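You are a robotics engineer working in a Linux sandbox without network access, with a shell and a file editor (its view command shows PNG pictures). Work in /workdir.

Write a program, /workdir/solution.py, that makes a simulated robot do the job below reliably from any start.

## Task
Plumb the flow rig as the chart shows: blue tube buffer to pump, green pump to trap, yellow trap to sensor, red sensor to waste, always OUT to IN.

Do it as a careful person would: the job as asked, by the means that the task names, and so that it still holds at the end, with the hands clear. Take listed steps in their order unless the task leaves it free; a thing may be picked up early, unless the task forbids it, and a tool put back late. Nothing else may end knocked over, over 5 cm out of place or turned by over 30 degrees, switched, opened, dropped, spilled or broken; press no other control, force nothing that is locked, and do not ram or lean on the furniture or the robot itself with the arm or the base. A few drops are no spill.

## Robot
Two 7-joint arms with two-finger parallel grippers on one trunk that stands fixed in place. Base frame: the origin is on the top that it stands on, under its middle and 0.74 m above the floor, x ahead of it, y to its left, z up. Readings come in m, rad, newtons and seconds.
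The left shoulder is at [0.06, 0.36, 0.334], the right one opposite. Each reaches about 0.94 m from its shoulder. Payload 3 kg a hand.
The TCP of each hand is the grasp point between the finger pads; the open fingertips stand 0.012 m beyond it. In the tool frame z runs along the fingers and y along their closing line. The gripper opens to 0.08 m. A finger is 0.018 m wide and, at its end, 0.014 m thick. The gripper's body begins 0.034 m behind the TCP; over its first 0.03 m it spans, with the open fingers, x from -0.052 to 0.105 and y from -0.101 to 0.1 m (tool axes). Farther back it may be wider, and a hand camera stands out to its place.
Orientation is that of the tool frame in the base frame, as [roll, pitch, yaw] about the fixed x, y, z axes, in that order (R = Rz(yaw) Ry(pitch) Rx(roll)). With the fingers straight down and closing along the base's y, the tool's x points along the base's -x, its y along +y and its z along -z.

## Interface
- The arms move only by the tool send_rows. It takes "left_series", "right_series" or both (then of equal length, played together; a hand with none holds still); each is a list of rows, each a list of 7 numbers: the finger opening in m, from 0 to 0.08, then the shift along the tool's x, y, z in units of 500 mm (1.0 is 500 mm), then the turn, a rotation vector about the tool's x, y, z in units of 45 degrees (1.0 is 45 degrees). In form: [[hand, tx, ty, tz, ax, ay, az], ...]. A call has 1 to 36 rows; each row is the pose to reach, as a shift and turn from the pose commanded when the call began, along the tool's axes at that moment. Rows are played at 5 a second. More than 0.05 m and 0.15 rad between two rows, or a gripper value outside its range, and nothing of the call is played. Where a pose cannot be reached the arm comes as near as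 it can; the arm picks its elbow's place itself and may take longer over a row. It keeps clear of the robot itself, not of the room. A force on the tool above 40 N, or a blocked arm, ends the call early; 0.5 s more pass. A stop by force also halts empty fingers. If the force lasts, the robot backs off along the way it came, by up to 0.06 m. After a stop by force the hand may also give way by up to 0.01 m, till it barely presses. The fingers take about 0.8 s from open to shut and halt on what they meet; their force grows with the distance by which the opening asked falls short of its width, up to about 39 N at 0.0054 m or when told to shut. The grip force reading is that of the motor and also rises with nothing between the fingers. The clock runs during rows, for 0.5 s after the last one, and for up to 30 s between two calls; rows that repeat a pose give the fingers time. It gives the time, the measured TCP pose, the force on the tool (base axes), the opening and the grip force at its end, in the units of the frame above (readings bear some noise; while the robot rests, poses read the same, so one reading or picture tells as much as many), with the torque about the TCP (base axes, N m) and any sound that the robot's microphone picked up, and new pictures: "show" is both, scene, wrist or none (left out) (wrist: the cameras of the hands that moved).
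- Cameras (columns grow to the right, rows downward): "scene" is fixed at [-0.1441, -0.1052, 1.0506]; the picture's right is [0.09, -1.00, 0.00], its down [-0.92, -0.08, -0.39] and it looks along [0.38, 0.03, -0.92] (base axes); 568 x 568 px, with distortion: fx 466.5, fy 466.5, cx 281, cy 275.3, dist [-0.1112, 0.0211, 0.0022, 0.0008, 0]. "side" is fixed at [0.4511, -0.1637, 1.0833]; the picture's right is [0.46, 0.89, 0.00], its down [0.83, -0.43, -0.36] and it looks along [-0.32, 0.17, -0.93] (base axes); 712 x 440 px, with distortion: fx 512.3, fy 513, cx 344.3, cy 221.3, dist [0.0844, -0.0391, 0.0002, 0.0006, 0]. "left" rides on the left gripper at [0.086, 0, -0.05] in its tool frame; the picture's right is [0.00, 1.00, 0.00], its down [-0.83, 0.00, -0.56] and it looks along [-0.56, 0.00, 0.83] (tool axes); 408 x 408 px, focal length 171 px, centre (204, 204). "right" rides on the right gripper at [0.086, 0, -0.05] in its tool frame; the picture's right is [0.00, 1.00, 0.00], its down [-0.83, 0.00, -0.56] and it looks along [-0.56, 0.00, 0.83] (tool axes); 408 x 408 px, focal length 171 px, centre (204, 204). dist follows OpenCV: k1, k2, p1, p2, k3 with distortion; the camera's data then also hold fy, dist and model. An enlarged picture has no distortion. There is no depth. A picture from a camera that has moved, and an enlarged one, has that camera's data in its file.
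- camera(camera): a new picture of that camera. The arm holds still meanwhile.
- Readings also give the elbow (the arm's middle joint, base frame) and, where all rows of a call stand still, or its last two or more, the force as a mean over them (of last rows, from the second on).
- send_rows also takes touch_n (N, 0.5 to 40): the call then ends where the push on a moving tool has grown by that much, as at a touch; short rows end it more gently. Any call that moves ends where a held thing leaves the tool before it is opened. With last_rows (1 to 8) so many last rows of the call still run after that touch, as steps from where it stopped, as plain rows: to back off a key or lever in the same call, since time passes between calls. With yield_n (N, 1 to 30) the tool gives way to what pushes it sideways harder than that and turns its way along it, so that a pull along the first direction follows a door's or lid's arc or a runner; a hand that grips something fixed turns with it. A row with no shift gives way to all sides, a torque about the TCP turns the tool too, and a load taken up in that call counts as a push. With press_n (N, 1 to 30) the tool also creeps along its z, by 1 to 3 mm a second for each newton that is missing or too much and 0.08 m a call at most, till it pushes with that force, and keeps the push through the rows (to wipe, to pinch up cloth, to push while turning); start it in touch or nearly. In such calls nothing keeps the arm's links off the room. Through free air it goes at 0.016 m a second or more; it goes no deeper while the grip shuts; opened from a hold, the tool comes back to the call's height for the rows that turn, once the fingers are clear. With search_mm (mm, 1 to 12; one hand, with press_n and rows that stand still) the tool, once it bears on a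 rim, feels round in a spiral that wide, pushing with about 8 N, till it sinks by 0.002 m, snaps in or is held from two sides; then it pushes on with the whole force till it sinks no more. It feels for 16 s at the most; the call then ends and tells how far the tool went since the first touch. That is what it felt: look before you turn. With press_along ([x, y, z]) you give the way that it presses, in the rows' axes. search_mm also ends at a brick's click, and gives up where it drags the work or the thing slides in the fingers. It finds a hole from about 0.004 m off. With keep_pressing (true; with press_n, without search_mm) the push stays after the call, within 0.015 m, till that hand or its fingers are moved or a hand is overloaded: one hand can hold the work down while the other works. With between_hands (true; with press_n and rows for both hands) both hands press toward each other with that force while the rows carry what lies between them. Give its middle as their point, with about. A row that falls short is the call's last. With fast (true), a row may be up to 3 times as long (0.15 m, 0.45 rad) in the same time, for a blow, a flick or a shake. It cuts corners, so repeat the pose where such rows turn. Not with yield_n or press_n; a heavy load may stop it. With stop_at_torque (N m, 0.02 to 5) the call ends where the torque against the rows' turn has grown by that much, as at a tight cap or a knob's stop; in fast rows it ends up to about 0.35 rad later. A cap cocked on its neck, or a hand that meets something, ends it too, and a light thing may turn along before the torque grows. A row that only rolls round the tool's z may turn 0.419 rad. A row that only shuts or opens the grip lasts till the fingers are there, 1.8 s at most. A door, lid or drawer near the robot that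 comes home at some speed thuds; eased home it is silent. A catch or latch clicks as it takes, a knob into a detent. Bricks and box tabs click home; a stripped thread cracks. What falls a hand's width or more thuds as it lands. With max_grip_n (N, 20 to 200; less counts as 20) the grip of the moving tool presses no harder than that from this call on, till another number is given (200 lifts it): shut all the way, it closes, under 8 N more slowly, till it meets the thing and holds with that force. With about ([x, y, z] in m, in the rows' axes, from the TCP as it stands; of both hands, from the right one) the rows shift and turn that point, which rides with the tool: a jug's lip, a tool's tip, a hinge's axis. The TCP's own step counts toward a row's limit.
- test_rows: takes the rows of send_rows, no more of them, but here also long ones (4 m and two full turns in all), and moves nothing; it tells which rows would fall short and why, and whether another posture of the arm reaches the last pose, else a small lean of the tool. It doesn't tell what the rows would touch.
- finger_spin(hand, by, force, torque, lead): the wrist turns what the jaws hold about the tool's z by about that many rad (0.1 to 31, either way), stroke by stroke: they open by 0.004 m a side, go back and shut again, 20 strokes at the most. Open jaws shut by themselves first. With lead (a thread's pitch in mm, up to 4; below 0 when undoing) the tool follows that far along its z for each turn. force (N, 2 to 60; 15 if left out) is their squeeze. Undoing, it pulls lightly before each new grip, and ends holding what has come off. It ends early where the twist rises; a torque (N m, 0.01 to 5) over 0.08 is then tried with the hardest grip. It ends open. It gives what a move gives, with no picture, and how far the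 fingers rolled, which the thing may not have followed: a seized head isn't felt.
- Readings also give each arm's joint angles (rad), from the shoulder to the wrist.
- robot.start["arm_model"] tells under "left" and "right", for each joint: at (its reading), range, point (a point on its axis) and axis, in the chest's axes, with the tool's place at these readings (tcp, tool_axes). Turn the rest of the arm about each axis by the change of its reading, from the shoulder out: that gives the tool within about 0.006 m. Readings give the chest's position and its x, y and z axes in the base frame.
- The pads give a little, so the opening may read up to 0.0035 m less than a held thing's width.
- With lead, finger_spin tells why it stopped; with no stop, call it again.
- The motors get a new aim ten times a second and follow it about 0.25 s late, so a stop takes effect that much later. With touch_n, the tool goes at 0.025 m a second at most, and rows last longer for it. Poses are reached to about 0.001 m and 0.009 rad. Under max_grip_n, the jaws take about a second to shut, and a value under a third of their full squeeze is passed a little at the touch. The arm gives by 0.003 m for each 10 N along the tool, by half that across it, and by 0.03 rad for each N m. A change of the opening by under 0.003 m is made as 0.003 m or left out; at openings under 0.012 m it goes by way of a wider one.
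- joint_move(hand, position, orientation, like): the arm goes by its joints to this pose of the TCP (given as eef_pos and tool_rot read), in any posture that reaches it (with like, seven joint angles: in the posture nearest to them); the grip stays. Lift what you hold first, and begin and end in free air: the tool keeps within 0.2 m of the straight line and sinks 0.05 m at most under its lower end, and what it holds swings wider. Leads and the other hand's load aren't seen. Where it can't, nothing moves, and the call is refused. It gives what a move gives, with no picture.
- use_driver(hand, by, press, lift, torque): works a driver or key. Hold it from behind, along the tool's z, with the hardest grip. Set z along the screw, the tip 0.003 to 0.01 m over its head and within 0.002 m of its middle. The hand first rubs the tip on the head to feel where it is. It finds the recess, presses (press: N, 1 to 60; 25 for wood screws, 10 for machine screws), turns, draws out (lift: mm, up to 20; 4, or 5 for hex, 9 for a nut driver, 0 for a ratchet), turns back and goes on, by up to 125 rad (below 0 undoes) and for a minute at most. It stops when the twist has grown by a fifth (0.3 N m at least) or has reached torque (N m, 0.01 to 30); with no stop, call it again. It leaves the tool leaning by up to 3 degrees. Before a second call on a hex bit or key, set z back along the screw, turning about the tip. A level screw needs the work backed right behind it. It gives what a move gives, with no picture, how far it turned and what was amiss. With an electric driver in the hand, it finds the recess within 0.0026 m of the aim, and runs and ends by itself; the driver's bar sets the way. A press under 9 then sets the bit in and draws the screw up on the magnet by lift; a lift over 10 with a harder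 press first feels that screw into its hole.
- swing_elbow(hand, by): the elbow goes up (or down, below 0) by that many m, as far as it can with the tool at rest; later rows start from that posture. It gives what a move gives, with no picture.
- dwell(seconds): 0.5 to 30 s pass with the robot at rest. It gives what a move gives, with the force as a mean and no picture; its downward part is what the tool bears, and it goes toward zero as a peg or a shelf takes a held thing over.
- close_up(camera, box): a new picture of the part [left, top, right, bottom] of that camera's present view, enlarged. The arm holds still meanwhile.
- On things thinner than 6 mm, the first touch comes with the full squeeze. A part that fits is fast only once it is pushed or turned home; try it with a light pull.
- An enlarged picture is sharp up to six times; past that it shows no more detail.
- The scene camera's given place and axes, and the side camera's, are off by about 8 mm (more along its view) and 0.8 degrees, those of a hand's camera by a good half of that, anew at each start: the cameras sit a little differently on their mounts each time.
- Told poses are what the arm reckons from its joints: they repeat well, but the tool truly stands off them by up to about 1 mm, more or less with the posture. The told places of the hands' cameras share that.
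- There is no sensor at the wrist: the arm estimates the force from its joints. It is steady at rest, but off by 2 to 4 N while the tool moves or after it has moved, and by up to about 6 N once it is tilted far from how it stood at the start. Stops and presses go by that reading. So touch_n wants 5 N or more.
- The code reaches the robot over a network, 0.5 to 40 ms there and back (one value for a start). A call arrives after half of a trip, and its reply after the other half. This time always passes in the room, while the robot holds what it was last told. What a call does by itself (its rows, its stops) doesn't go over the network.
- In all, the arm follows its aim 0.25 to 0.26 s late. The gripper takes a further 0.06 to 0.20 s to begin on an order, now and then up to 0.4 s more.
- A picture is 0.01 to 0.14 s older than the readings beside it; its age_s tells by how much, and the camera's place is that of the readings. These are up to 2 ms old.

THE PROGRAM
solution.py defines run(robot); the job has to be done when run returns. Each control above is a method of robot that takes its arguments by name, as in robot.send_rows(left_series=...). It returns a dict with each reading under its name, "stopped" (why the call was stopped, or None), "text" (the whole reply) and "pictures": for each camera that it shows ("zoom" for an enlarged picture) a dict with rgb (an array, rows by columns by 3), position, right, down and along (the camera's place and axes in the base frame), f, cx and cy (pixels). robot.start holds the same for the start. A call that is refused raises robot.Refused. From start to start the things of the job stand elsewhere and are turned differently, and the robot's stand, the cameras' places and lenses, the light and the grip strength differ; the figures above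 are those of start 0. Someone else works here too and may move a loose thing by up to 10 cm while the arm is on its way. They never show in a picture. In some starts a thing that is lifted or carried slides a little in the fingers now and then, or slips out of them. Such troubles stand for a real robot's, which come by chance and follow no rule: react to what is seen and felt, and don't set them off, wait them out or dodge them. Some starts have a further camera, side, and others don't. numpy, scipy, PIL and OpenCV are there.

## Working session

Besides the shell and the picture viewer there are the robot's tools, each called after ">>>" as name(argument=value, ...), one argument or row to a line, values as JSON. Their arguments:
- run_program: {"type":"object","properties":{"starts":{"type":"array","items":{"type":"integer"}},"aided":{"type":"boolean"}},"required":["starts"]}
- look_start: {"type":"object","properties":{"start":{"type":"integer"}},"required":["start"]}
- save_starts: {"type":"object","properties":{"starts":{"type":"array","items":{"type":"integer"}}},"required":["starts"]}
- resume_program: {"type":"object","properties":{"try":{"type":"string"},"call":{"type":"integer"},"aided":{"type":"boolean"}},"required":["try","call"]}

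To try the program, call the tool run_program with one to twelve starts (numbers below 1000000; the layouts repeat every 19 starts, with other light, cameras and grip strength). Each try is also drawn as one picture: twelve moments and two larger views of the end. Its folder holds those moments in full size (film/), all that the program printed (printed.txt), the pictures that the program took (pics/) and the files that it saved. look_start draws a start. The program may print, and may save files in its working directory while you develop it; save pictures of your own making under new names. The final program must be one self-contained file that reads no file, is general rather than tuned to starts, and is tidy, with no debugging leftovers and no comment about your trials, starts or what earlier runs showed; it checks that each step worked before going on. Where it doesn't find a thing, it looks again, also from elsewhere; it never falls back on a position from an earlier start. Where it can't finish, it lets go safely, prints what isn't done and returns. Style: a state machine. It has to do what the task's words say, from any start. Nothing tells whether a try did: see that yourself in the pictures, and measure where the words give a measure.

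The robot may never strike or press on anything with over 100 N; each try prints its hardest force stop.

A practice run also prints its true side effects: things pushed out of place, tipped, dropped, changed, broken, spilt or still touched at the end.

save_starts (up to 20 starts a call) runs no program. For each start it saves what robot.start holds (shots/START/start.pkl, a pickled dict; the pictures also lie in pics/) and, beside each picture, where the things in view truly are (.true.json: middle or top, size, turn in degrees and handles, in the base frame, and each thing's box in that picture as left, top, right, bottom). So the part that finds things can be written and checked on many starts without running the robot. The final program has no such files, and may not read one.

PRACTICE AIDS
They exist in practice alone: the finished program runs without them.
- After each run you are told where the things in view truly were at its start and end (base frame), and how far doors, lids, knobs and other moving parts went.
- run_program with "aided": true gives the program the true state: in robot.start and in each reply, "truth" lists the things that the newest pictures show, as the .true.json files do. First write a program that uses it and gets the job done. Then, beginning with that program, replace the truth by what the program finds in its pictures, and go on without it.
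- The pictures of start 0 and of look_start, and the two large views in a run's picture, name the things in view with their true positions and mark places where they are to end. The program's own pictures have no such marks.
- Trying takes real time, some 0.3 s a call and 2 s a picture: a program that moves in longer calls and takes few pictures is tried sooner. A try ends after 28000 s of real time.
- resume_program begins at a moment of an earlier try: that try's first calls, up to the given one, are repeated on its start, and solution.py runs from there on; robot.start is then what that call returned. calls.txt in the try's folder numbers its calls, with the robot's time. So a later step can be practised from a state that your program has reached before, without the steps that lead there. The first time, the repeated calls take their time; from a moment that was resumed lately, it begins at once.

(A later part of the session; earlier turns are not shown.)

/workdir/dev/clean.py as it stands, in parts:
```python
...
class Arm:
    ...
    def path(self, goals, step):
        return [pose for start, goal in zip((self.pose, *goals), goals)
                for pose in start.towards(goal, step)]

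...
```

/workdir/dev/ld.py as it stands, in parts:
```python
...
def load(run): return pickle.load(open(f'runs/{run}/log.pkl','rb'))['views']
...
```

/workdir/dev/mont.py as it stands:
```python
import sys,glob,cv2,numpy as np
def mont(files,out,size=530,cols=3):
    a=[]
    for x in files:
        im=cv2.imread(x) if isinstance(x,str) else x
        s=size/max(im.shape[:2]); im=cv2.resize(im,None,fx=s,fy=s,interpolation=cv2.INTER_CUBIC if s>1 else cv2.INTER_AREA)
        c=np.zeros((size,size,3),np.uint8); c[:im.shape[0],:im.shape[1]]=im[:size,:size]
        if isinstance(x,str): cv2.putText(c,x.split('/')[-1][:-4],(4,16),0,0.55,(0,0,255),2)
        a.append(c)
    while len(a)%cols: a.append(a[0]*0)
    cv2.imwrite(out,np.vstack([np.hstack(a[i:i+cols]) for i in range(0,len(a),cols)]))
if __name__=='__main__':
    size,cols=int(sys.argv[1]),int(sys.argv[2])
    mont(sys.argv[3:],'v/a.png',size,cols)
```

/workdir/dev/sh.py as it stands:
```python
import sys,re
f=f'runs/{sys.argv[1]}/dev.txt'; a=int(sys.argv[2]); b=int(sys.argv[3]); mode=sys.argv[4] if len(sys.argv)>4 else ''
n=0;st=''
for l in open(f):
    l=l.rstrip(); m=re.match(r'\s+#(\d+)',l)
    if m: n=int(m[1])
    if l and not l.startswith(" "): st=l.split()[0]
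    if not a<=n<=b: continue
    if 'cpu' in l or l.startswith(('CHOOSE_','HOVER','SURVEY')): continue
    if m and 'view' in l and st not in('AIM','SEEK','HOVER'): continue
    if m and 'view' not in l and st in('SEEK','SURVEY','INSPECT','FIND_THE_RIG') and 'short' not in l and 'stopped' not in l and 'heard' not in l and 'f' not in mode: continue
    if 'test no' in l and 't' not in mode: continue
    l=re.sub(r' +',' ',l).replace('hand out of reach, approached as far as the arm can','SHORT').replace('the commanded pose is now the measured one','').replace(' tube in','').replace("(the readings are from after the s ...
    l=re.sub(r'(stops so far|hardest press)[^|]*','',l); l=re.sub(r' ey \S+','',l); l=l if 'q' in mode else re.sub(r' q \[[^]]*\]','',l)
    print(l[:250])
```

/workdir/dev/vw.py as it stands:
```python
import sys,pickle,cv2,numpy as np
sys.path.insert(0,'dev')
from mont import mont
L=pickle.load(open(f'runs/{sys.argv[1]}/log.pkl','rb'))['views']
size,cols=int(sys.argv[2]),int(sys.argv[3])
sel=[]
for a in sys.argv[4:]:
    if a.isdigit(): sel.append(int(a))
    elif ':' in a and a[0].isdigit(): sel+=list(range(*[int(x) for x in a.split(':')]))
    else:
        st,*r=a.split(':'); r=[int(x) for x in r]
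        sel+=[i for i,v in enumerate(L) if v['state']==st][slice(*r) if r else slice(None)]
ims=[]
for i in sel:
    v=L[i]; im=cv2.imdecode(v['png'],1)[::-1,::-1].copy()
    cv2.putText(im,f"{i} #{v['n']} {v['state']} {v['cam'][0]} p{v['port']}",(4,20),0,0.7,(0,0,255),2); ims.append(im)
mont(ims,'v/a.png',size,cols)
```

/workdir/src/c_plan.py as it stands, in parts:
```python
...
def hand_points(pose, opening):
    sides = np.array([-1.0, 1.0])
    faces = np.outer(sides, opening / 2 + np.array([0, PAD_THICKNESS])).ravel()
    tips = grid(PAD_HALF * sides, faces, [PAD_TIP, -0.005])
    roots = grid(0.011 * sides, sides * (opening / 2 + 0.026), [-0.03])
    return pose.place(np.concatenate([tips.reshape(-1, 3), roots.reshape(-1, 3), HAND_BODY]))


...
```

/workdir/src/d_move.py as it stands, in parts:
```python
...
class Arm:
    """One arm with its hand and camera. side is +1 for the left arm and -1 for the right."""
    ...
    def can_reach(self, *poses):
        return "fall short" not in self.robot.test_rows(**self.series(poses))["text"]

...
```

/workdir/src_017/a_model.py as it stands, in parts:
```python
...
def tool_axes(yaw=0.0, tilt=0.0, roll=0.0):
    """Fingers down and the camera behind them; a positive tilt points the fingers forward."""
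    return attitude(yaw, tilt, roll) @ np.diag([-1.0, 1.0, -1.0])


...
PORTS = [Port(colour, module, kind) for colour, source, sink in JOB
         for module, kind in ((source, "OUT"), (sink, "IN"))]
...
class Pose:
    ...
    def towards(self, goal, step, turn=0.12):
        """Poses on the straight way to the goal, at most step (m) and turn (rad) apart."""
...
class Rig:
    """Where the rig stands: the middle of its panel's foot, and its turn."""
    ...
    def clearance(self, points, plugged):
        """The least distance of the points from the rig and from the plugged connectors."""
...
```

>>> resume_program(
  try="018_start20",
  call=175,
)

```text
start 20: the program ran to its end; ended at 206 s after 10 calls; force stops 0; side effects: none; picture: runs/019_start20/film.png
truly, at the start (base frame, m): yellow tube middle [0.069, 0.117, 0.004]; yellow connector middle [0.142, 0.193, 0.007], turned -60.0 degrees; yellow connector middle [0.17, 0.155, 0.007], turned -57.0 degrees; red tube middle [0.132, 0.077, 0.003]; red connector middle [0.232, 0.041, 0.007], turned -123.0 degrees; red connector middle [0.204, -0.001, 0.007], turned -123.0 degrees; blue tube middle [0.156, -0.051, 0.003]; blue connector middle [0.26, -0.076, 0.007], turned -117.0 degrees; blue connector middle [0.237, -0.121, 0.007], turned -117.0 degrees; green tube middle [0.113, -0.227, 0.003]; green connector middle [0.216, -0.199, 0.007], turned -88.0 degrees; green connector middle [0.217, -0.249, 0.007], turned -88.0 degrees; plumbing chart middle [0.517, -0.031, 0.133], turned -88.0 degrees
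truly, at the end (base frame, m): yellow tube middle [0.07, 0.12, 0.004]; yellow connector middle [0.142, 0.193, 0.007], turned -59.0 degrees; yellow connector middle [0.17, 0.161, 0.007], turned -58.0 degrees; red tube middle [0.133, 0.082, 0.003]; red connector middle [0.231, 0.045, 0.007], turned -128.0 degrees; red connector middle [0.206, 0.002, 0.007], turned -123.0 degrees; blue tube middle [0.178, 0.122, 0.028]; blue connector middle [0.269, 0.224, 0.047], turned -89.0 degrees; blue connector middle [0.269, 0.026, 0.047], turned -90.0 degrees; green tube middle [0.15, 0.081, 0.017]; green connector middle [0.269, 0.138, 0.047], turned -90.0 degrees; green connector middle [0.198, -0.05, 0.007], turned -145.0 degrees; plumbing chart middle [0.517, -0.031, 0.133], turned -88.0 degrees
start [ 2.435  0.246 -1.121  2.981  1.185  0.007  0.148] elbow [0.0231, 0.2311, 0.6319] p [0.258 0.14  0.079] 200.3
swing 0.02 [ 2.409  0.195 -1.152  3.025  0.902 -0.042  0.367] elbow [0.0397, 0.2409, 0.638] p [0.259 0.139 0.078] 201.4
    []
    left hand would fall short: row 1 (row 1: joint 1 at its end (1 is at the shoulder); short by 0.239 m and 0.209 rad; another posture of the arm reaches the last pose)
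swing 0.1 [ 2.407  0.194 -1.15   3.025  0.904 -0.042  0.365] elbow [0.0408, 0.241, 0.6381] p [0.259 0.139 0.078] 202.2
    ['left hand out of reach, approached as far as the arm can: row 1']
    left hand would fall short: row 1 (row 1: joint 1 at its end (1 is at the shoulder); short by 0.239 m and 0.192 rad; another posture of the arm reaches the last pose)
swing -0.02 [ 2.515  0.319 -1.166  2.95   1.354  0.08   0.021] elbow [-0.0011, 0.222, 0.624] p [0.258 0.139 0.079] 203.5
    []
    left hand would fall short: row 1 (row 1: joint 1 at its end (1 is at the shoulder); short by 0.237 m and 0.209 rad; another posture of the arm reaches the last pose)
swing -0.05 [ 2.728  0.625 -1.297  2.929  1.567  0.379 -0.068] elbow [-0.0939, 0.2059, 0.577] p [0.259 0.139 0.079] 204.7
    []
    left hand would fall short: row 1 (row 1: joint 1 at its end (1 is at the shoulder); short by 0.239 m and 0.209 rad; another posture of the arm reaches the last pose)
swing 0.1 [ 2.421  0.248 -1.103  2.976  1.216  0.007  0.119] elbow [0.0231, 0.2302, 0.631] p [0.259 0.139 0.078] 206.1
    ['left hand out of reach, approached as far as the arm can: row 1']
    left hand would fall short: row 1 (row 1: joint 1 at its end (1 is at the shoulder); short by 0.239 m and 0.209 rad; another posture of the arm reaches the last pose)
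```

```bash
cd /workdir && cat src/a_model.py src/b_see.py src/c_plan.py src/d_move.py > solution.py && cat >> solution.py <<'E'
np.set_printoptions(precision=3, suppress=True, linewidth=200)
def run(robot):
    rd = dict(robot.start); arm = Arm(robot, rd, 'left', 1); arm.opening = 0.08
    rig = Rig(0.28, 0, 0, 0); here = arm.pose
    room = lambda a, b: min(rig.clearance(hand_points(p, 0.08), PORTS) for p in a.towards(b, 0.01))
    tops = [Pose(np.array([x, y, 0.29]), tool_axes()) for x, y in ((0.25, -0.02), (0.25, -0.12), (0.33, -0.02))]
    for tilt in (-10, 10):
        for z in (0.08, 0.11, 0.15):
            for x in (0.22, 0.25, 0.28):
                line = f'tilt {tilt} z {z} x {x}: '
                for y in (0.12, 0.04, -0.04, -0.12):
                    w = Pose(np.array([x, y, z]), tool_axes(0, tilt))
                    ok = arm.can_reach(w)
                    line += f' | {room(here, w)*1000:3.0f} ' + ('-   ' if not ok else '+' + ''.join('Y' if arm.can_reach(w, t) else 'n' for t in tops))
                print(line)
E
```

```text
(no output)
```

>>> resume_program(
  try="018_start20",
  call=175,
)

```text
start 20: the program ran to its end; ended at 207 s after 249 calls; force stops 0; side effects: none; picture: runs/020_start20/film.png
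truly, at the start (base frame, m): yellow tube middle [0.069, 0.117, 0.004]; yellow connector middle [0.142, 0.193, 0.007], turned -60.0 degrees; yellow connector middle [0.17, 0.155, 0.007], turned -57.0 degrees; red tube middle [0.132, 0.077, 0.003]; red connector middle [0.232, 0.041, 0.007], turned -123.0 degrees; red connector middle [0.204, -0.001, 0.007], turned -123.0 degrees; blue tube middle [0.156, -0.051, 0.003]; blue connector middle [0.26, -0.076, 0.007], turned -117.0 degrees; blue connector middle [0.237, -0.121, 0.007], turned -117.0 degrees; green tube middle [0.113, -0.227, 0.003]; green connector middle [0.216, -0.199, 0.007], turned -88.0 degrees; green connector middle [0.217, -0.249, 0.007], turned -88.0 degrees; plumbing chart middle [0.517, -0.031, 0.133], turned -88.0 degrees
truly, at the end (base frame, m): yellow tube middle [0.07, 0.12, 0.004]; yellow connector middle [0.142, 0.193, 0.007], turned -59.0 degrees; yellow connector middle [0.17, 0.161, 0.007], turned -58.0 degrees; red tube middle [0.133, 0.082, 0.003]; red connector middle [0.231, 0.045, 0.007], turned -128.0 degrees; red connector middle [0.206, 0.002, 0.007], turned -123.0 degrees; blue tube middle [0.178, 0.122, 0.028]; blue connector middle [0.269, 0.224, 0.047], turned -89.0 degrees; blue connector middle [0.269, 0.026, 0.047], turned -90.0 degrees; green tube middle [0.15, 0.081, 0.017]; green connector middle [0.269, 0.138, 0.047], turned -90.0 degrees; green connector middle [0.198, -0.05, 0.007], turned -145.0 degrees; plumbing chart middle [0.517, -0.031, 0.133], turned -88.0 degrees
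tilt -10 z 0.08 x 0.22:  |  13 +YYY |  11 +YYY |  10 +YYY |  10 +YYY
tilt -10 z 0.08 x 0.25:  |   0 +YYY |   3 +YYY |   6 +YYY |   4 +YYY
tilt -10 z 0.08 x 0.28:  |   0 +YYY |   0 +YYY |   0 +YYY |   0 +YYY
tilt -10 z 0.11 x 0.22:  |  13 -    |  10 +YYY |  10 +YYY |  10 +YYY
tilt -10 z 0.11 x 0.25:  |   4 +YYY |   5 +YYY |   6 +YYY |   4 +YYY
tilt -10 z 0.11 x 0.28:  |   0 +YYY |   1 +YYY |   0 +YYY |   0 +YYY
tilt -10 z 0.15 x 0.22:  |  13 -    |  11 -    |  10 +YYY |  10 +YYY
tilt -10 z 0.15 x 0.25:  |  10 -    |   8 +YYY |   8 +YYY |   8 +YYY
tilt -10 z 0.15 x 0.28:  |   0 +YYY |   6 +YYY |   6 +YYY |   0 +YYY
tilt 10 z 0.08 x 0.22:  |  12 +nnn |  11 +nnn |  11 +nYY |  10 +YYY
tilt 10 z 0.08 x 0.25:  |  11 +nnn |  10 +nYY |   9 +YYY |   9 +YYY
tilt 10 z 0.08 x 0.28:  |   0 +nYY |   0 +YYY |   0 +YYY |   0 +YYY
tilt 10 z 0.11 x 0.22:  |  16 -    |  12 -    |  11 +nYY |  10 +nYY
tilt 10 z 0.11 x 0.25:  |  12 -    |  10 +nnY |   9 +nYY |   9 +YYY
tilt 10 z 0.11 x 0.28:  |   0 +nYY |   1 +YYY |   0 +YYY |   0 +YYY
tilt 10 z 0.15 x 0.22:  |  14 -    |  12 -    |  11 -    |  10 +nYY
tilt 10 z 0.15 x 0.25:  |  11 -    |  10 -    |   9 +nYY |   9 +YYY
tilt 10 z 0.15 x 0.28:  |   2 -    |   5 +YYY |   5 +YYY |   2 +YYY
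```

```bash
cd /workdir && grep -E '^[A-Z]|^  (grip|conn|true|SETBACK|target|cpu)|pop|force' runs/018_start23/dev.txt | awk '/yellow/{f=1} /SEEK red/{f=0} f' | grep -v -E '^(HOVER|CHOOSE_GRIP|CHOOSE_PORT|SURVEY)' | sed 's/ tube in//; s/  */ /g' | cut -c1-220
```

```text
SEEK yellow TRAP OUT left
 target [0.2612 0.2036 0.0065]
 conn [0.261 0.2045 0.0065] 0 0 0.93
 conn [0.2627 0.1547 0.0065] -1 0 0.87
 true [0.259, 0.204, 0.007] 0.0 0
 true [0.261, 0.154, 0.007] -2.0 0
 cpu 2.4
 grip [0.206 0.1563 0.0145] [ 1. 13. 0.] spot -0.057 open 0.015 cost 4.73 side [-0. 6.]
SEEK yellow SENSOR IN right
 target [0.2608 0.2042 0.0064]
 conn [0.261 0.2044 0.0065] 0 0 0.93
 conn [0.2627 0.1546 0.0065] -1 0 0.87
 true [0.259, 0.204, 0.007] 0.0 0
 true [0.261, 0.154, 0.007] -2.0 0
 cpu 2.3
 grip [0.2061 0.1563 0.0145] [-1. 13. 0.] spot -0.057 open 0.015 cost 4.73 side [0. 6.]
TAKE yellow SENSOR IN right
LAY_OUT yellow SENSOR IN right
SEEK yellow SENSOR IN right
 target [0.2092 0.0818 0.0064]
 conn [0.2644 0.2033 0.0072] 1 3 0.93
 conn [0.2082 0.0823 0.0095] -7 -18 0.91
 true [0.263, 0.203, 0.007] 3.0 0
 true [0.207, 0.082, 0.009] -9.0 -15
 cpu 3.0
 grip [0.2016 0.0832 0.0187] [-7. -0. 0.] spot -0.007 open 0.021 cost 0.05 plug side [0. 0.]
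TAKE yellow SENSOR IN right
CARRY yellow SENSOR IN right
AIM yellow SENSOR IN right
PRESS yellow SENSOR IN right
SEEK yellow TRAP OUT right
 target [0.2512 0.1754 0.0064]
 conn [0.2494 0.1732 0.0077] 43 -7 0.9
 true [0.248, 0.173, 0.008] 44.0 -8
 true [0.268, -0.086, 0.047] 1.0 1
 grip [0.1913 0.1174 0.0223] [35. 13. -0.] spot -0.081 open 0.018 cost 6.01 side [-14. 20.]
TAKE yellow TRAP OUT right
SEEK yellow TRAP OUT right
 target [0.2536 0.167 0.0064]
 conn [0.2518 0.1639 0.0085] 46 -11 0.9
 true [0.251, 0.163, 0.009] 44.0 -13
 true [0.268, -0.086, 0.047] 1.0 1
 grip [0.1532 0.0655 0.0324] [39. 13. 0.] spot -0.141 open 0.018 cost 6.11 side [0. 0.]
TAKE yellow TRAP OUT right
LAY_OUT yellow TRAP OUT right
 #435 347.7 send r p [0.0928 0.0896 0.0681] [0.4 3. 0.2] F [0.2, 0.9, 0.4] w 0.0029 q [ 1. 0.3 0.4 2.5 -0.5 0.4 1.9] ey -0.198 heard: pop
SEEK yellow TRAP OUT right
 target [ 0.0268 -0.1222 0.0064]
 conn [ 0.0275 -0.12 0.0078] -117 -7 0.95
 conn [ 0.0428 -0.1084 0.0273] -118 -11 0.87
 true [0.22, 0.127, 0.01] 21.0 -4
 true [0.027, -0.12, 0.007] -113.0 0
SEEK yellow TRAP OUT right
 target [ 0.0268 -0.1222 0.0064]
 conn [ 0.0274 -0.1198 0.0065] -112 0 0.94
 conn [ 0.0384 -0.1195 0.0232] -109 7 0.9
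 true [0.22, 0.127, 0.01] 21.0 -4
 true [0.027, -0.12, 0.007] -113.0 0
 grip [ 0.0418 -0.1097 0.0308] [-109. 18. 0.] spot -0.011 open 0.021 cost 3.31 plug side [0. 0.]
SEEK yellow TRAP OUT left
 target [ 0.0254 -0.1223 0.0065]
 conn [ 0.0268 -0.1199 0.0065] -112 0 0.95
 conn [ 0.0376 -0.1196 0.0226] -109 8 0.91
 true [0.22, 0.127, 0.01] 21.0 -4
 true [0.027, -0.12, 0.007] -113.0 0
 grip [ 0.0399 -0.1131 0.0306] [-109. 22. 0.] spot -0.007 open 0.021 cost 3.12 plug side [0. 0.]
 SETBACK stopped in row 12 (left hand): the arm was blocked (arm near the robot's body); the commanded pose is now the measured one
RECOVER yellow TRAP OUT left
SEEK yellow TRAP OUT left
 target [ 0.0254 -0.1223 0.0065]
 conn [ 0.0274 -0.1199 0.0065] -112 0 0.94
 conn [ 0.0388 -0.1195 0.0236] -110 7 0.9
 true [0.22, 0.127, 0.01] 21.0 -4
 true [0.027, -0.12, 0.007] -113.0 0
 grip [ 0.0423 -0.1096 0.0313] [-110. 18. 0.] spot -0.011 open 0.021 cost 3.3 plug side [0. 0.]
TAKE yellow TRAP OUT left
SEEK yellow TRAP OUT left
 target [ 0.0254 -0.1223 0.0065]
 conn [ 0.0273 -0.1197 0.0065] -112 0 0.94
 conn [ 0.0383 -0.1194 0.0234] -110 7 0.9
 true [0.22, 0.127, 0.01] 21.0 -4
 true [0.027, -0.12, 0.007] -113.0 0
SEEK yellow TRAP OUT left
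 target [ 0.0254 -0.1211 0.0065]
 conn [ 0.0276 -0.12 0.0078] -117 -7 0.95
 conn [ 0.0429 -0.1085 0.0278] -118 -11 0.87
 true [0.22, 0.127, 0.01] 21.0 -4
 true [0.027, -0.12, 0.007] -113.0 0
SEEK yellow TRAP OUT right
 target [ 0.0268 -0.1222 0.0064]
 conn [ 0.0273 -0.1198 0.0065] -112 0 0.94
 conn [ 0.0383 -0.1194 0.0232] -110 7 0.9
 true [0.22, 0.127, 0.01] 21.0 -4
 true [0.027, -0.12, 0.007] -113.0 0
 grip [ 0.0407 -0.1128 0.0314] [-110. 22. 0.] spot -0.007 open 0.021 cost 4.5 plug side [0. 0.]
SEEK yellow TRAP OUT left
 target [ 0.0254 -0.1211 0.0065]
 conn [ 0.0301 -0.1195 0.0106] -111 4 0.94
 conn [ 0.0432 -0.1195 0.0298] -105 14 0.89
 true [0.22, 0.127, 0.01] 21.0 -4
 true [0.027, -0.12, 0.007] -113.0 0
 grip [ 0.0326 -0.113 0.019 ] [-111. 22. 0.] spot -0.007 open 0.021 cost 3.76 plug side [0. 0.]
TAKE yellow TRAP OUT left
CARRY yellow TRAP OUT left
AIM yellow TRAP OUT left
PRESS yellow TRAP OUT left
INSPECT yellow TRAP OUT left
SEEK yellow SENSOR IN left
 target [0.2202 0.1269 0.0065]
 conn [0.2215 0.1306 0.0065] 1 0 0.87
 true [0.221, 0.13, 0.007] 1.0 -1
 true [0.269, 0.086, 0.047] 0.0 0
 grip [0.0825 0.1147 0.0156] [ 23. -28. 0.] spot -0.141 open 0.015 cost 6.13 side [0. 0.]
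TAKE yellow SENSOR IN right
LAY_OUT yellow SENSOR IN right
SEEK yellow SENSOR IN right
 target [0.2128 0.1478 0.0064]
 conn [0.2134 0.1476 0.0072] 8 -4 0.93
 true [0.212, 0.147, 0.007] 8.0 -3
 true [0.269, 0.086, 0.047] 0.0 0
 grip [0.2031 0.1461 0.017 ] [-12. 7. 0.] spot -0.011 open 0.028 cost 1.85 plug side [1. 6.]
TAKE yellow SENSOR IN right
CARRY yellow SENSOR IN right
AIM yellow SENSOR IN right
PRESS yellow SENSOR IN right
AIM yellow SENSOR IN right
PRESS yellow SENSOR IN right
 #947 626.0 send r ['press_n'] p [ 0.2666 -0.0882 0.0614] [ 0.5 24.5 -0.2] F [-0.6, 1.2, 0.0] w 0.0118 q [ 2.3 0.6 -0.8 2.7 1.8 -0.1 -0.2] ey -0.1569 stops so far: 2, the hardest at 40 N | stopped in row 3 (right hand): 
AIM yellow SENSOR IN right
LAY_OUT yellow SENSOR IN right
SEEK yellow SENSOR IN right
 target [0.1912 0.0218 0.0064]
 conn [0.1908 0.0219 0.0076] -33 -6 0.89
 true [0.19, 0.021, 0.007] -37.0 -5
 true [0.269, 0.086, 0.047] 1.0 0
 cpu 2.8
 grip [0.1821 0.0276 0.0176] [-33. 7. 0.] spot -0.011 open 0.021 cost 1.52 plug side [-30. 13.]
TAKE yellow SENSOR IN right
CARRY yellow SENSOR IN right
AIM yellow SENSOR IN right
PRESS yellow SENSOR IN right
```

```bash
cd /workdir && python3 - <<'E'
import pickle,json,glob
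for r in ('018_start23','018_start19','018_start21'):
    L=pickle.load(open(f'runs/{r}/log.pkl','rb'))['views']
    print(r,[(i,v['port']) for i,v in enumerate(L) if v['state']=='survey' and (L[i-1]['state']!='survey')])
for s in range(19):
    f=glob.glob(f'shots/{s}/pics/*scene*.true.json')[0]; T=json.load(open(f)); T=T if isinstance(T,list) else T.get('things',T)
    print(s,' '.join(f"{t['name'][0]}({t['centre'][0]:.2f},{t['centre'][1]:.2f},{t['yaw']+90:.0f})" for t in sorted([t for t in T if 'connector' in t['name']],key=lambda t:-t['centre'][1])))
E
```

```text
018_start23 [(11, 0), (16, 0), (22, 1), (26, 1), (32, 3), (38, 2), (44, 5), (49, 5), (54, 5), (60, 4), (65, 4), (70, 4), (74, 4), (79, 4), (83, 4), (88, 4), (92, 4), (96, 4), (101, 4), (111, 5), (116, 5), (124, 5), (130, 7), (135, 7), (141, 6), (145, 6)]
018_start19 [(11, 0), (17, 1), (23, 3), (27, 3), (33, 2), (39, 5), (43, 5), (49, 4), (58, 4), (64, 7), (69, 7), (73, 7), (79, 6)]
018_start21 [(11, 0), (17, 1), (22, 1), (28, 3), (34, 2), (40, 5), (45, 5), (51, 4), (57, 7), (62, 7), (67, 7), (71, 7), (77, 6), (82, 6), (87, 6)]
0 y(0.25,0.22,6) y(0.25,0.17,6) r(0.25,0.06,15) r(0.25,0.02,15) b(0.25,-0.05,-2) g(0.13,-0.06,10) b(0.24,-0.09,-4) g(0.14,-0.11,8)
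1 y(0.14,0.19,30) y(0.17,0.15,33) r(0.23,0.04,-33) r(0.20,-0.00,-33) b(0.26,-0.08,-27) b(0.24,-0.12,-27) g(0.21,-0.20,2) g(0.22,-0.25,2)
2 y(0.13,0.19,-18) y(0.12,0.14,-18) r(0.21,0.07,19) r(0.23,0.01,20) b(0.24,-0.03,-34) b(0.21,-0.07,-33) g(0.16,-0.15,0) g(0.16,-0.20,0)
3 r(0.22,0.21,16) y(0.15,0.17,-9) r(0.23,0.16,15) y(0.16,0.12,-2) b(0.23,-0.03,23) b(0.24,-0.08,23) g(0.17,-0.09,23) g(0.19,-0.14,24)
4 y(0.26,0.20,2) y(0.26,0.15,2) r(0.19,0.06,35) r(0.22,0.02,35) b(0.17,-0.07,9) b(0.18,-0.12,9) g(0.17,-0.17,-2) g(0.17,-0.22,-2)
5 r(0.24,0.19,28) y(0.18,0.17,17) r(0.27,0.14,28) y(0.20,0.13,17) b(0.22,-0.06,-4) b(0.21,-0.11,-4) g(0.14,-0.12,22) g(0.16,-0.17,22)
6 y(0.16,0.20,33) y(0.18,0.15,31) r(0.22,0.07,-9) r(0.19,0.02,-9) b(0.18,-0.08,1) b(0.18,-0.13,1) g(0.26,-0.14,-34) g(0.23,-0.18,-34)
7 y(0.19,0.18,-15) y(0.18,0.13,-15) r(0.17,0.08,-20) b(0.24,0.04,-2) r(0.15,0.04,-21) b(0.24,-0.01,-2) g(0.23,-0.17,-38) g(0.20,-0.20,-38)
8 y(0.10,0.18,-14) y(0.09,0.13,-14) r(0.22,0.12,8) r(0.23,0.07,8) b(0.26,-0.00,-15) b(0.25,-0.05,-15) g(0.16,-0.14,-11) g(0.15,-0.18,-11)
9 y(0.13,0.17,-5) y(0.12,0.12,-2) r(0.20,0.08,-38) r(0.17,0.04,-38) b(0.20,-0.02,33) b(0.22,-0.06,33) g(0.18,-0.20,-10) g(0.18,-0.24,-10)
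10 y(0.23,0.18,34) y(0.26,0.14,35) r(0.18,0.07,-20) r(0.17,0.06,-7) b(0.22,-0.06,-32) b(0.20,-0.10,-37) g(0.25,-0.20,-16) g(0.23,-0.25,-16)
11 y(0.17,0.23,36) y(0.19,0.19,37) r(0.20,0.10,-36) r(0.17,0.06,-35) b(0.14,-0.02,27) b(0.16,-0.06,27) g(0.25,-0.13,-20) g(0.23,-0.18,-20)
12 y(0.21,0.18,-5) y(0.21,0.14,-5) r(0.22,0.08,30) r(0.24,0.03,30) b(0.15,-0.05,32) b(0.18,-0.09,32) g(0.24,-0.23,-22) g(0.22,-0.28,-22)
13 y(0.25,0.21,2) y(0.26,0.16,2) r(0.23,0.08,21) r(0.26,0.03,24) b(0.25,-0.02,-14) b(0.23,-0.06,-15) g(0.19,-0.16,-27) g(0.17,-0.20,-27)
14 y(0.17,0.24,18) y(0.18,0.20,20) r(0.22,0.16,-5) r(0.23,0.11,-1) b(0.15,-0.05,24) b(0.17,-0.10,24) g(0.24,-0.11,-5) g(0.23,-0.16,-5)
15 y(0.23,0.20,17) y(0.24,0.15,16) r(0.20,0.05,-28) r(0.18,0.01,-25) b(0.23,-0.08,-9) b(0.22,-0.13,-9) g(0.10,-0.14,21) g(0.11,-0.19,21)
16 y(0.17,0.24,13) y(0.18,0.20,15) r(0.25,0.17,-6) r(0.24,0.13,-7) b(0.22,0.06,-20) b(0.21,0.01,-20) g(0.24,-0.20,-16) g(0.23,-0.24,-16)
17 y(0.14,0.22,33) y(0.16,0.18,33) r(0.26,0.06,-21) r(0.24,0.01,-21) b(0.25,-0.03,12) b(0.26,-0.08,12) g(0.16,-0.12,23) g(0.18,-0.17,23)
18 y(0.12,0.18,10) y(0.12,0.13,10) r(0.22,0.11,30) r(0.25,0.07,30) b(0.15,-0.04,35) b(0.17,-0.08,35) g(0.21,-0.20,-34) g(0.18,-0.24,-34)
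```

```bash
cd /workdir && ls runs/018_start19/film | tail -5; python3 - <<'E'
import pickle,cv2,sys
sys.path.insert(0,'dev')
from mont import mont
ims=[]
for r in ('018_start19','018_start20','018_start21','018_start23'):
    L=pickle.load(open(f'runs/{r}/log.pkl','rb'))['views']
    S=[i for i,v in enumerate(L) if v['state']=='seek']
    pick=[[i for i in S if L[i]['port'] in (4,5) and len(L[i]['plugged'])==4][0],[i for i in S if len(L[i]['plugged'])==5][0],[i for i in S if len(L[i]['plugged'])==6][-1],[i for i in S if len(L[i]['plugged'])==7][0]]
    for i in pick:
        im=cv2.imdecode(L[i]['png'],1)[::-1,::-1][60:330].copy(); im=cv2.resize(im,None,fx=1.15,fy=1.15,interpolation=cv2.INTER_CUBIC); cv2.putText(im,f"{r[4:]} {i}",(4,20),0,0.6,(0,0,255),2); ims.append(im)
import numpy as np
cv2.imwrite('v/a.png',np.vstack([np.hstack(ims[i:i+4]) for i in range(0,16,4)]))
E
```

```text
07_210s.png
08_261s.png
09_337s.png
10_442s.png
11_528s.png
```

View /workdir/v/a.png

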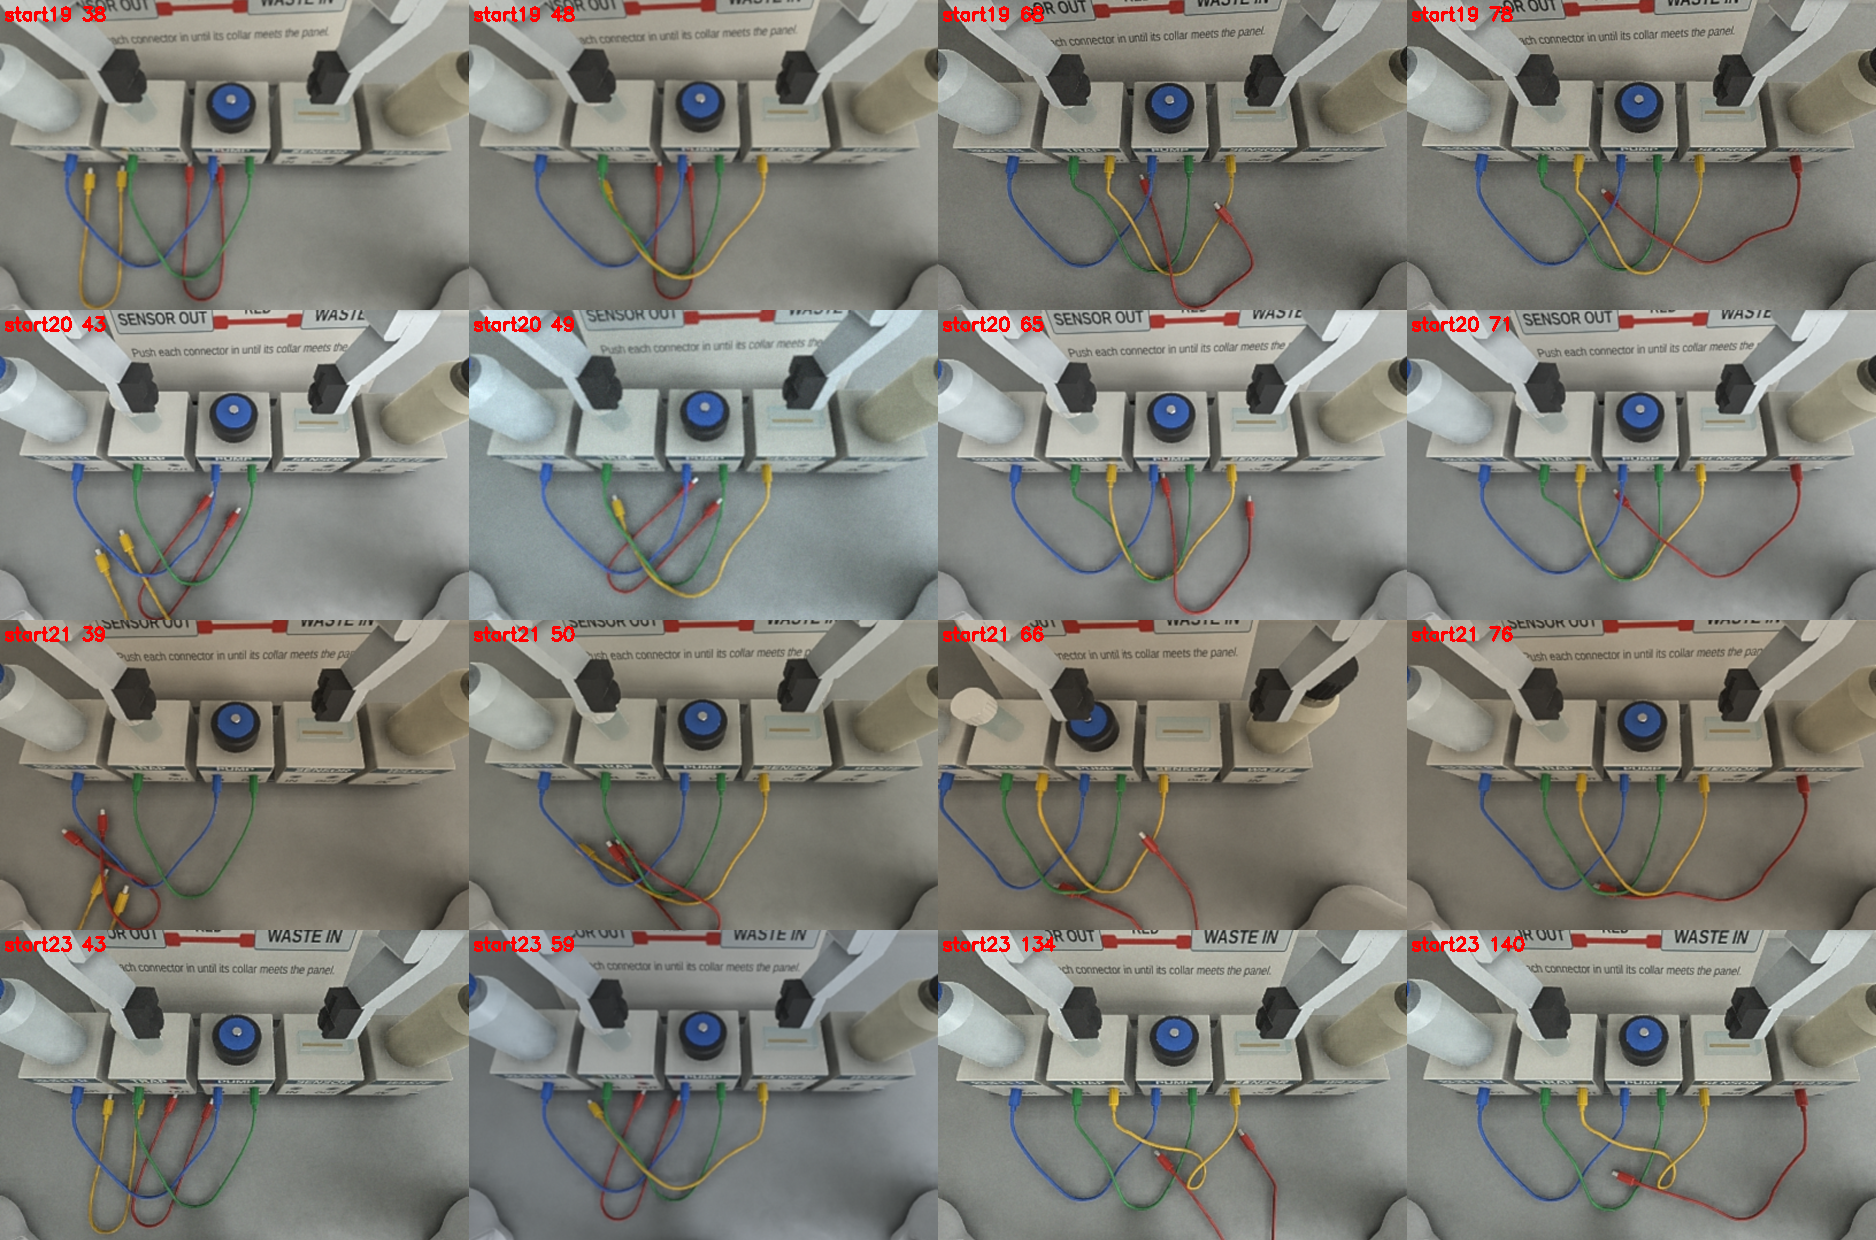

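```bash
cd /workdir && python3 dev/sh.py 018_start19 255 305 | cut -c1-290; echo; python3 dev/sh.py 018_start23 925 952 q | cut -c1-290
```

```text
 #256 276.4 r p [0.2417 0.0849 0.0463] [ 0.1 28.6 -0. ] F [-2.1, -1.2, 0.2] w 0.0112
PRESS yellow TRAP OUT right
 #257 283.1 r P p [0.2663 0.0846 0.0472] [ 0.7 25.2 -0.5] F [-2.0, -1.4, 1.9] w 0.0116 the right went: [0.0075, -0.0009, -0.0001] | stopped in row 3 (right hand): it sank and bears again, or is held from two sides; 
 #258 287.0 r P p [0.267 0.0858 0.0479] [ 1.2 23.5 -0.8] F [-27.9, -3.6, -1.7] w 0.0116
 #259 288.8 r p [0.2575 0.0849 0.0475] [ 0.6 24.2 -0.5] F [-0.8, -0.6, 0.2] w 0.0116
AIM yellow TRAP OUT right
 #260 view 54
 held (array([ 1.9, 0.1, -9.5]), -4) true (array([ -7.6, 0. , -16.4]), -82)
 #262 292.9 r p [0.238 0.085 0.0524] [ 0.3 34.3 -0.2] F [-0.3, -2.5, 3.1] w 0.0116
PRESS yellow TRAP OUT right
 #263 311.8 r P p [0.2658 0.081 0.05 ] [ 0.4 34.2 -0.2] F [-5.6, -2.3, 3.7] w 0.0116 the right went: [0.0001, -0.0046, -0.0028]
 #264 313.7 r P p [0.2656 0.0812 0.0495] [ 0.5 37. -0.5] F [-3.9, -2.0, 2.7] w 0.0116 | stopped in row 6 (right hand): the arm was blocked (hand on something outside); 
 #265 315.4 r p [0.2456 0.0808 0.0493] [ 0.6 37. -0.6] F [1.0, -0.8, 1.2] w 0.0116 
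AIM yellow TRAP OUT right
 #266 view 55
 held (array([ 0.1, 0. , -0. ]), 5) true (array([-8.6, 0.2, -8.3]), -89)
 #268 318.1 r p [0.2389 0.0857 0.0565] [ 0.2 30.5 -0.2] F [-2.5, -2.4, 2.1] w 0.0116 
PRESS yellow TRAP OUT right
 #269 337.0 r P p [0.2662 0.0809 0.0537] [ 0.1 30.4 -0.2] F [-8.3, 0.0, 4.5] w 0.0116 the right went: [0.0, -0.0048, -0.0025] | 
 #270 341.3 r P p [0.2664 0.0812 0.0541] [ 0.7 28.9 -0.6] F [-28.2, -2.9, 1.3] w 0.0116 
 #271 343.0 r p [0.2563 0.0804 0.053 ] [ 0.4 29.3 -0.4] F [-1.2, -1.2, 0.3] w 0.0116 
AIM yellow TRAP OUT right
 #272 view 56
 held (array([-0., -0., 0.]), -1) true (array([-10.3, -0.4, -6.7]), -82)
LAY_OUT yellow TRAP OUT right
 #275 346.2 r p [0.1909 0.0904 0.0474] [ 0.1 20.2 -0.4] F [-1.0, -1.2, 1.0] w 0.0116 
 #276 347.5 r T p [0.1911 0.0905 0.0373] [ 0.1 20.2 -0.4] F [-0.8, 0.0, 1.4] w 0.0116 | stopped in row 4 (right hand): the force on the tool changed by as much as was asked; the commanded pose now lies on the row's line, as far along as the tool got
 #277 348.6 r p [0.1911 0.0905 0.0372] [ 0.1 20.2 -0.4] F [-0.7, -0.3, 0.9] w 0.0224 
 #278 350.1 r p [0.182 0.0901 0.0596] [ 0.1 20.2 -0.3] F [-1.0, -1.1, 0.4] w 0.0224 
SEEK yellow TRAP OUT right
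 #284 view 57
 target [0.1839 0.1032 0.0064]
 conn [0.1838 0.0935 0.0333] 35 -15 0.92
 true [0.183, 0.094, 0.033] 43.0 -16
 true [0.269, -0.086, 0.047] 0.0 0
 grip [0.1783 0.0896 0.0441] [35. 7. 0.] spot -0.007 open 0.021 cost 0.03 plug side [0. 0.]
 #296 365.2 r p [0.1747 0.0869 0.0845] [35.3 7. -0.1] F [0.5, -0.5, 0.9] w 0.0208 
 #297 view 61
 fit yellow [-0.4 0.4 0. ] 0.0 0.85
TAKE yellow TRAP OUT right
 #298 367.8 r T p [0.1787 0.0891 0.0441] [35.3 6.9 -0.1] F [-0.7, -1.8, 1.9] w 0.0208 
 #299 368.9 r p [0.1787 0.0891 0.0439] [34.8 6.9 -0.1] F [-0.6, -1.4, 1.7] w 0.0116 
 #300 370.2 r p [0.1758 0.0878 0.0678] [34.8 6.9 -0.1] F [0.4, -0.7, -1.2] w 0.0116 
CARRY yellow TRAP OUT right
 #302 372.7 r p [0.2378 0.085 0.0546] [-0.2 23.9 0.1] F [-1.0, -0.4, 1.2] w 0.0116 
AIM yellow TRAP OUT right
 #303 view 62
 held (array([0.1, 0. , 0.4]), 2) true (array([-0.3, 0. , -0.4]), 1)
 #305 375.0 r p [0.2459 0.0858 0.0537] [-0.2 23.9 0.1] F [-1.0, -1.0, -0.5] w 0.0116 
PRESS yellow TRAP OUT right

 conn [0.2134 0.1476 0.0072] 8 -4 0.93
 true [0.212, 0.147, 0.007] 8.0 -3
 true [0.269, 0.086, 0.047] 0.0 0
 grip [0.2031 0.1461 0.017 ] [-12. 7. 0.] spot -0.011 open 0.028 cost 1.85 plug side [1. 6.]
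 #930 574.8 r p [0.1995 0.1526 0.058 ] [-12.1 7. 0.1] F [1.1, 0.5, 0.0] w 0.0282 q [ 1.4 0.5 -0.1 2.3 -0.2 0.4 1.8] 
 #931 view 119
 fit yellow [-1.1 0.4 0.1] -0.7 0.88
TAKE yellow SENSOR IN right
 #932 577.7 r T p [0.203 0.1462 0.0172] [-12.1 7. 0.1] F [-0.3, 1.3, 2.7] w 0.0278 q [ 1.4 0.6 -0.1 2.3 -0.3 0.3 1.8] 
 #933 579.0 r p [0.2029 0.1457 0.017 ] [-12.1 6.9 -0. ] F [-0.6, -0.8, 3.8] w 0.0115 q [ 1.4 0.6 -0.1 2.3 -0.3 0.3 1.8] 
 #934 580.3 r p [0.2004 0.1464 0.0406] [-12.2 7. 0.1] F [-0.8, 1.2, -0.6] w 0.0115 q [ 1.4 0.5 -0.1 2.3 -0.3 0.4 1.8] 
CARRY yellow SENSOR IN right
 #936 584.0 r p [ 0.2368 -0.0847 0.0558] [ 0. 13.1 -0.5] F [-0.6, 0.2, 1.1] w 0.0115 q [ 1.8 0.2 -0.9 2.9 -1.1 -0. 2. ] 
AIM yellow SENSOR IN right
 #937 view 120
 held (array([-0. , 0.8, 0.4]), 4) true (array([ 2.7, -0.2, -0.2]), 5)
 #939 586.2 r p [ 0.2432 -0.0852 0.0544] [ 0.3 11.1 0.2] F [-1.3, 0.3, 0.2] w 0.0115 q [ 1.7 0.2 -0.8 2.9 -1. -0. 1.9] 
PRESS yellow SENSOR IN right
 #940 594.9 r P p [ 0.2708 -0.086 0.0535] [ 0.6 2.6 -0.8] F [-2.0, 0.5, 0.1] w 0.0118 q [ 0.9 0.2 -0.1 2.9 -0.4 0.1 1.2] the right went: [0.023, -0.0001, -0.0009] | | stopped in row 3 (right hand): it sank and bears again, or is held from two sides; 
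 #941 598.8 r P p [ 0.2707 -0.0859 0.0537] [ 0.4 2. -1.1] F [-28.0, 4.7, -0.3] w 0.0118 q [ 0.9 0.2 -0. 2.9 -0.3 0.1 1.2] 
 #942 600.7 r p [ 0.2583 -0.0859 0.0544] [ 0.7 1.7 -0.7] F [0.3, 0.4, -0.5] w 0.0118 q [ 0.9 0.2 0. 2.9 -0.3 0.1 1.2] 
AIM yellow SENSOR IN right
 #943 view 121
 held (array([-12.3, 0.2, -4. ]), -17) true (array([-17. , -0.1, 1.9]), 5)
 #945 606.9 r p [ 0.2522 -0.0861 0.0582] [ 0.2 25.1 -0.3] F [-0.2, 0.5, 0.4] w 0.0118 q [ 2.3 0.6 -0.7 2.7 1.8 -0.1 -0.1] 
PRESS yellow SENSOR IN right
 #946 625.0 r P p [ 0.2643 -0.0877 0.0629] [ 0.4 24.9 -0.2] F [-8.0, 4.4, 0.0] w 0.0118 q [ 2.3 0.5 -0.8 2.7 1.8 -0.1 -0.2] the right went: [0.0006, -0.0025, 0.005] | 
 #947 626.0 r P p [ 0.2666 -0.0882 0.0614] [ 0.5 24.5 -0.2] F [-0.6, 1.2, 0.0] w 0.0118 q [ 2.3 0.6 -0.8 2.7 1.8 -0.1 -0.2] | stopped in row 3 (right hand): the force on the tool passed its limit at 40 N ; 
 #948 627.8 r p [ 0.2471 -0.088 0.0614] [ 0.4 24.5 -0.2] F [1.4, 0.6, 0.1] w 0.0118 q [ 2.3 0.5 -0.7 2.7 1.7 -0.1 -0.1] 
AIM yellow SENSOR IN right
 #949 view 122
 held (array([-2.7, 0.8, 1.4]), 50) true (array([-7.2, 0. , 2.8]), 40)
LAY_OUT yellow SENSOR IN right
 #952 632.3 r p [0.1773 0.0299 0.0458] [ 0.1 -15.1 0.1] F [0.6, 0.1, 1.0] w 0.0118 q [ 2.3 0.5 -0.9 2.5 1.2 0.8 0.3] 
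```

```bash
cd /workdir && python3 dev/sh.py 018_start19 243 256 | cut -c1-250; python3 dev/vw.py 018_start19 400 4 49 52 53 54 55 56 && cp v/a.png v/b.png && python3 dev/vw.py 018_start23 400 4 116 119 120 121 && python3 -c "
import cv2,numpy as np
cv2.imwrite('v/a.png',np.vstack([cv2.imread('v/b.png'),cv2.imread('v/a.png')]))"; grep -h -E "^      held" runs/018_*/dev.txt | sed 's/array//g; s/  */ /g' | paste - - | cut -c1-200
```

```text
 conn [0.2402 0.1473 0.0073] 31 -4 0.84
 true [0.239, 0.148, 0.007] 32.0 -3
 true [0.269, -0.086, 0.047] 0.0 0
 grip [0.2313 0.1418 0.0171] [ 1. 22. 0.] spot -0.011 open 0.033 cost 4.65 plug side [-9. 24.]
 #247 265.1 r p [0.2079 0.1651 0.0539] [ 1.3 22. 0.2] F [0.3, 0.9, 1.1] w 0.0332
 #248 view 52
 fit yellow [-1. 0.6 0. ] -1.0 0.88
TAKE yellow TRAP OUT right
 #249 268.9 r T p [0.2306 0.1414 0.0173] [ 1.5 22. -0.4] F [-2.0, -0.5, 3.4] w 0.0332
 #250 270.2 r p [0.2309 0.1415 0.0174] [ 1.5 22. -0.4] F [-2.4, -1.2, 2.5] w 0.0112
 #251 271.5 r p [0.2224 0.1418 0.0396] [ 1.5 22. -0.3] F [-1.0, 0.8, 0.8] w 0.0112
CARRY yellow TRAP OUT right
 #253 273.7 r p [0.2352 0.0855 0.0548] [ 0.3 28.2 -0.6] F [-1.0, -0.4, 1.3] w 0.0112
AIM yellow TRAP OUT right
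 #254 view 53
 held (array([1.2, 0. , 8.7]), 2) true (array([ 1.9, 0.6, -6.9]), -60)
 #256 276.4 r p [0.2417 0.0849 0.0463] [ 0.1 28.6 -0. ] F [-2.1, -1.2, 0.2] w 0.0112
PRESS yellow TRAP OUT right
 held (([-0. , -0.4, 0.4]), 4) true (([-1. , -0.4, -0. ]), 4)	 held (([-0.2, -0.4, -0.4]), 4) true (([ 0.3, 0.3, -1.1]), 4)
 held (([-0.1, -0.4, 0. ]), 4) true (([ 0.3, -0.2, 0.2]), 4)	 held (([-0. , -0.4, -0. ]), 2) true (([-1.5, 0.4, 0.4]), 2)
 held (([0., 0., 0.]), 2) true (([-0.7, -0.1, 0.2]), 2)	 held (([1.2, 0. , 8.7]), 2) true (([ 1.9, 0.6, -6.9]), -60)
 held (([ 1.9, 0.1, -9.5]), -4) true (([ -7.6, 0. , -16.4]), -82)	 held (([ 0.1, 0. , -0. ]), 5) true (([-8.6, 0.2, -8.3]), -89)
 held (([-0., -0., 0.]), -1) true (([-10.3, -0.4, -6.7]), -82)	 held (([0.1, 0. , 0.4]), 2) true (([-0.3, 0. , -0.4]), 1)
 held (([-0.1, -0.8, -0.4]), 2) true (([-0.2, 0.4, -0. ]), 2)	 held (([-0.4, -0.8, -1.6]), 2) true (([-4. , 0.5, -1.1]), 0)
 held (([ 3. , 1.2, -0.6]), -2) true (([ 0.5, -0.7, -0.8]), -3)	 held (([ 2.9, 1.2, -0.4]), 4) true (([-1.3, 0.1, -0.6]), 3)
 held (([-0.1, 0. , -0.4]), 2) true (([-1.9, -1. , -0.6]), 2)	 held (([ 3.2, -0.3, 0.7]), 4) true (([ 2.4, -0.4, 0.9]), 3)
 held (([-0.1, 1.2, -0.4]), 2) true (([-2.1, 0.4, -0.4]), 1)	 held (([6.6, 1.2, 0.4]), 2) true (([4.4, 0.2, 0.9]), 2)
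 held (([ 0.1, -0. , 0.8]), 2) true (([-1.5, -0.4, 0.9]), 2)	 held (([0., 0., 0.]), 2) true (([-1.4, -1. , 0.3]), 2)
 held (([-0. , -0.8, -0. ]), 2) true (([ 0.7, -0.2, 0.1]), 2)	 held (([ 2.9, -0.3, -0.7]), 2) true (([ 1.1, 0.4, -0.3]), 2)
 held (([-0. , 0.4, 0.1]), 2) true (([-0.7, 0.6, 0. ]), 2)	 held (([0.2, 0.4, 0.8]), 2) true (([1.3, 0.2, 0.7]), 2)
 held (([ 3. , -0.3, 0.2]), 4) true (([ 2.2, -0.3, 0.6]), 3)	 held (([-3.3, -0.9, -0.6]), 2) true (([-2.6, -0.4, -0.3]), 2)
 held (([0.1, 0.8, 0.4]), 2) true (([-0.1, -0.1, -0. ]), 2)	 held (([3.7, 0.5, 1. ]), 2) true (([3.3, 0.1, 0. ]), 2)
 held (([-0.1, 0.4, -0.4]), 4) true (([-0.8, -0.3, -0.8]), 4)	 held (([-0. , 0.4, -0. ]), 2) true (([-0.4, -0.5, -0.4]), 2)
 held (([0.5, 0.2, 1.1]), 2) true (([-0.2, 0.4, 0.2]), 2)	 held (([0.2, 0.4, 0.8]), 2) true (([ 1.6, -0.1, -0.2]), 3)
 held (([-3.3, 0.4, -0.5]), 4) true (([-0.5, 0.4, -0.3]), 4)	 held (([ 2.2, 1.2, -3.5]), -2) true (([ 0.7, 0.7, -4. ]), -2)
 held (([-0. , 0.8, 0.4]), 4) true (([ 2.7, -0.2, -0.2]), 5)	 held (([-12.3, 0.2, -4. ]), -17) true (([-17. , -0.1, 1.9]), 5)
 held (([-2.7, 0.8, 1.4]), 50) true (([-7.2, 0. , 2.8]), 40)	 held (([-0.3, 0.4, -0.3]), 4) true (([-0.8, -0.3, 0.2]), 3)
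 held (([0.2, 0. , 0.8]), 2) true (([-0.5, -0.1, 0.4]), 2)	 held (([0.1, 0.4, 0.4]), 2) true (([-0. , 0.2, 0.2]), 2)
```

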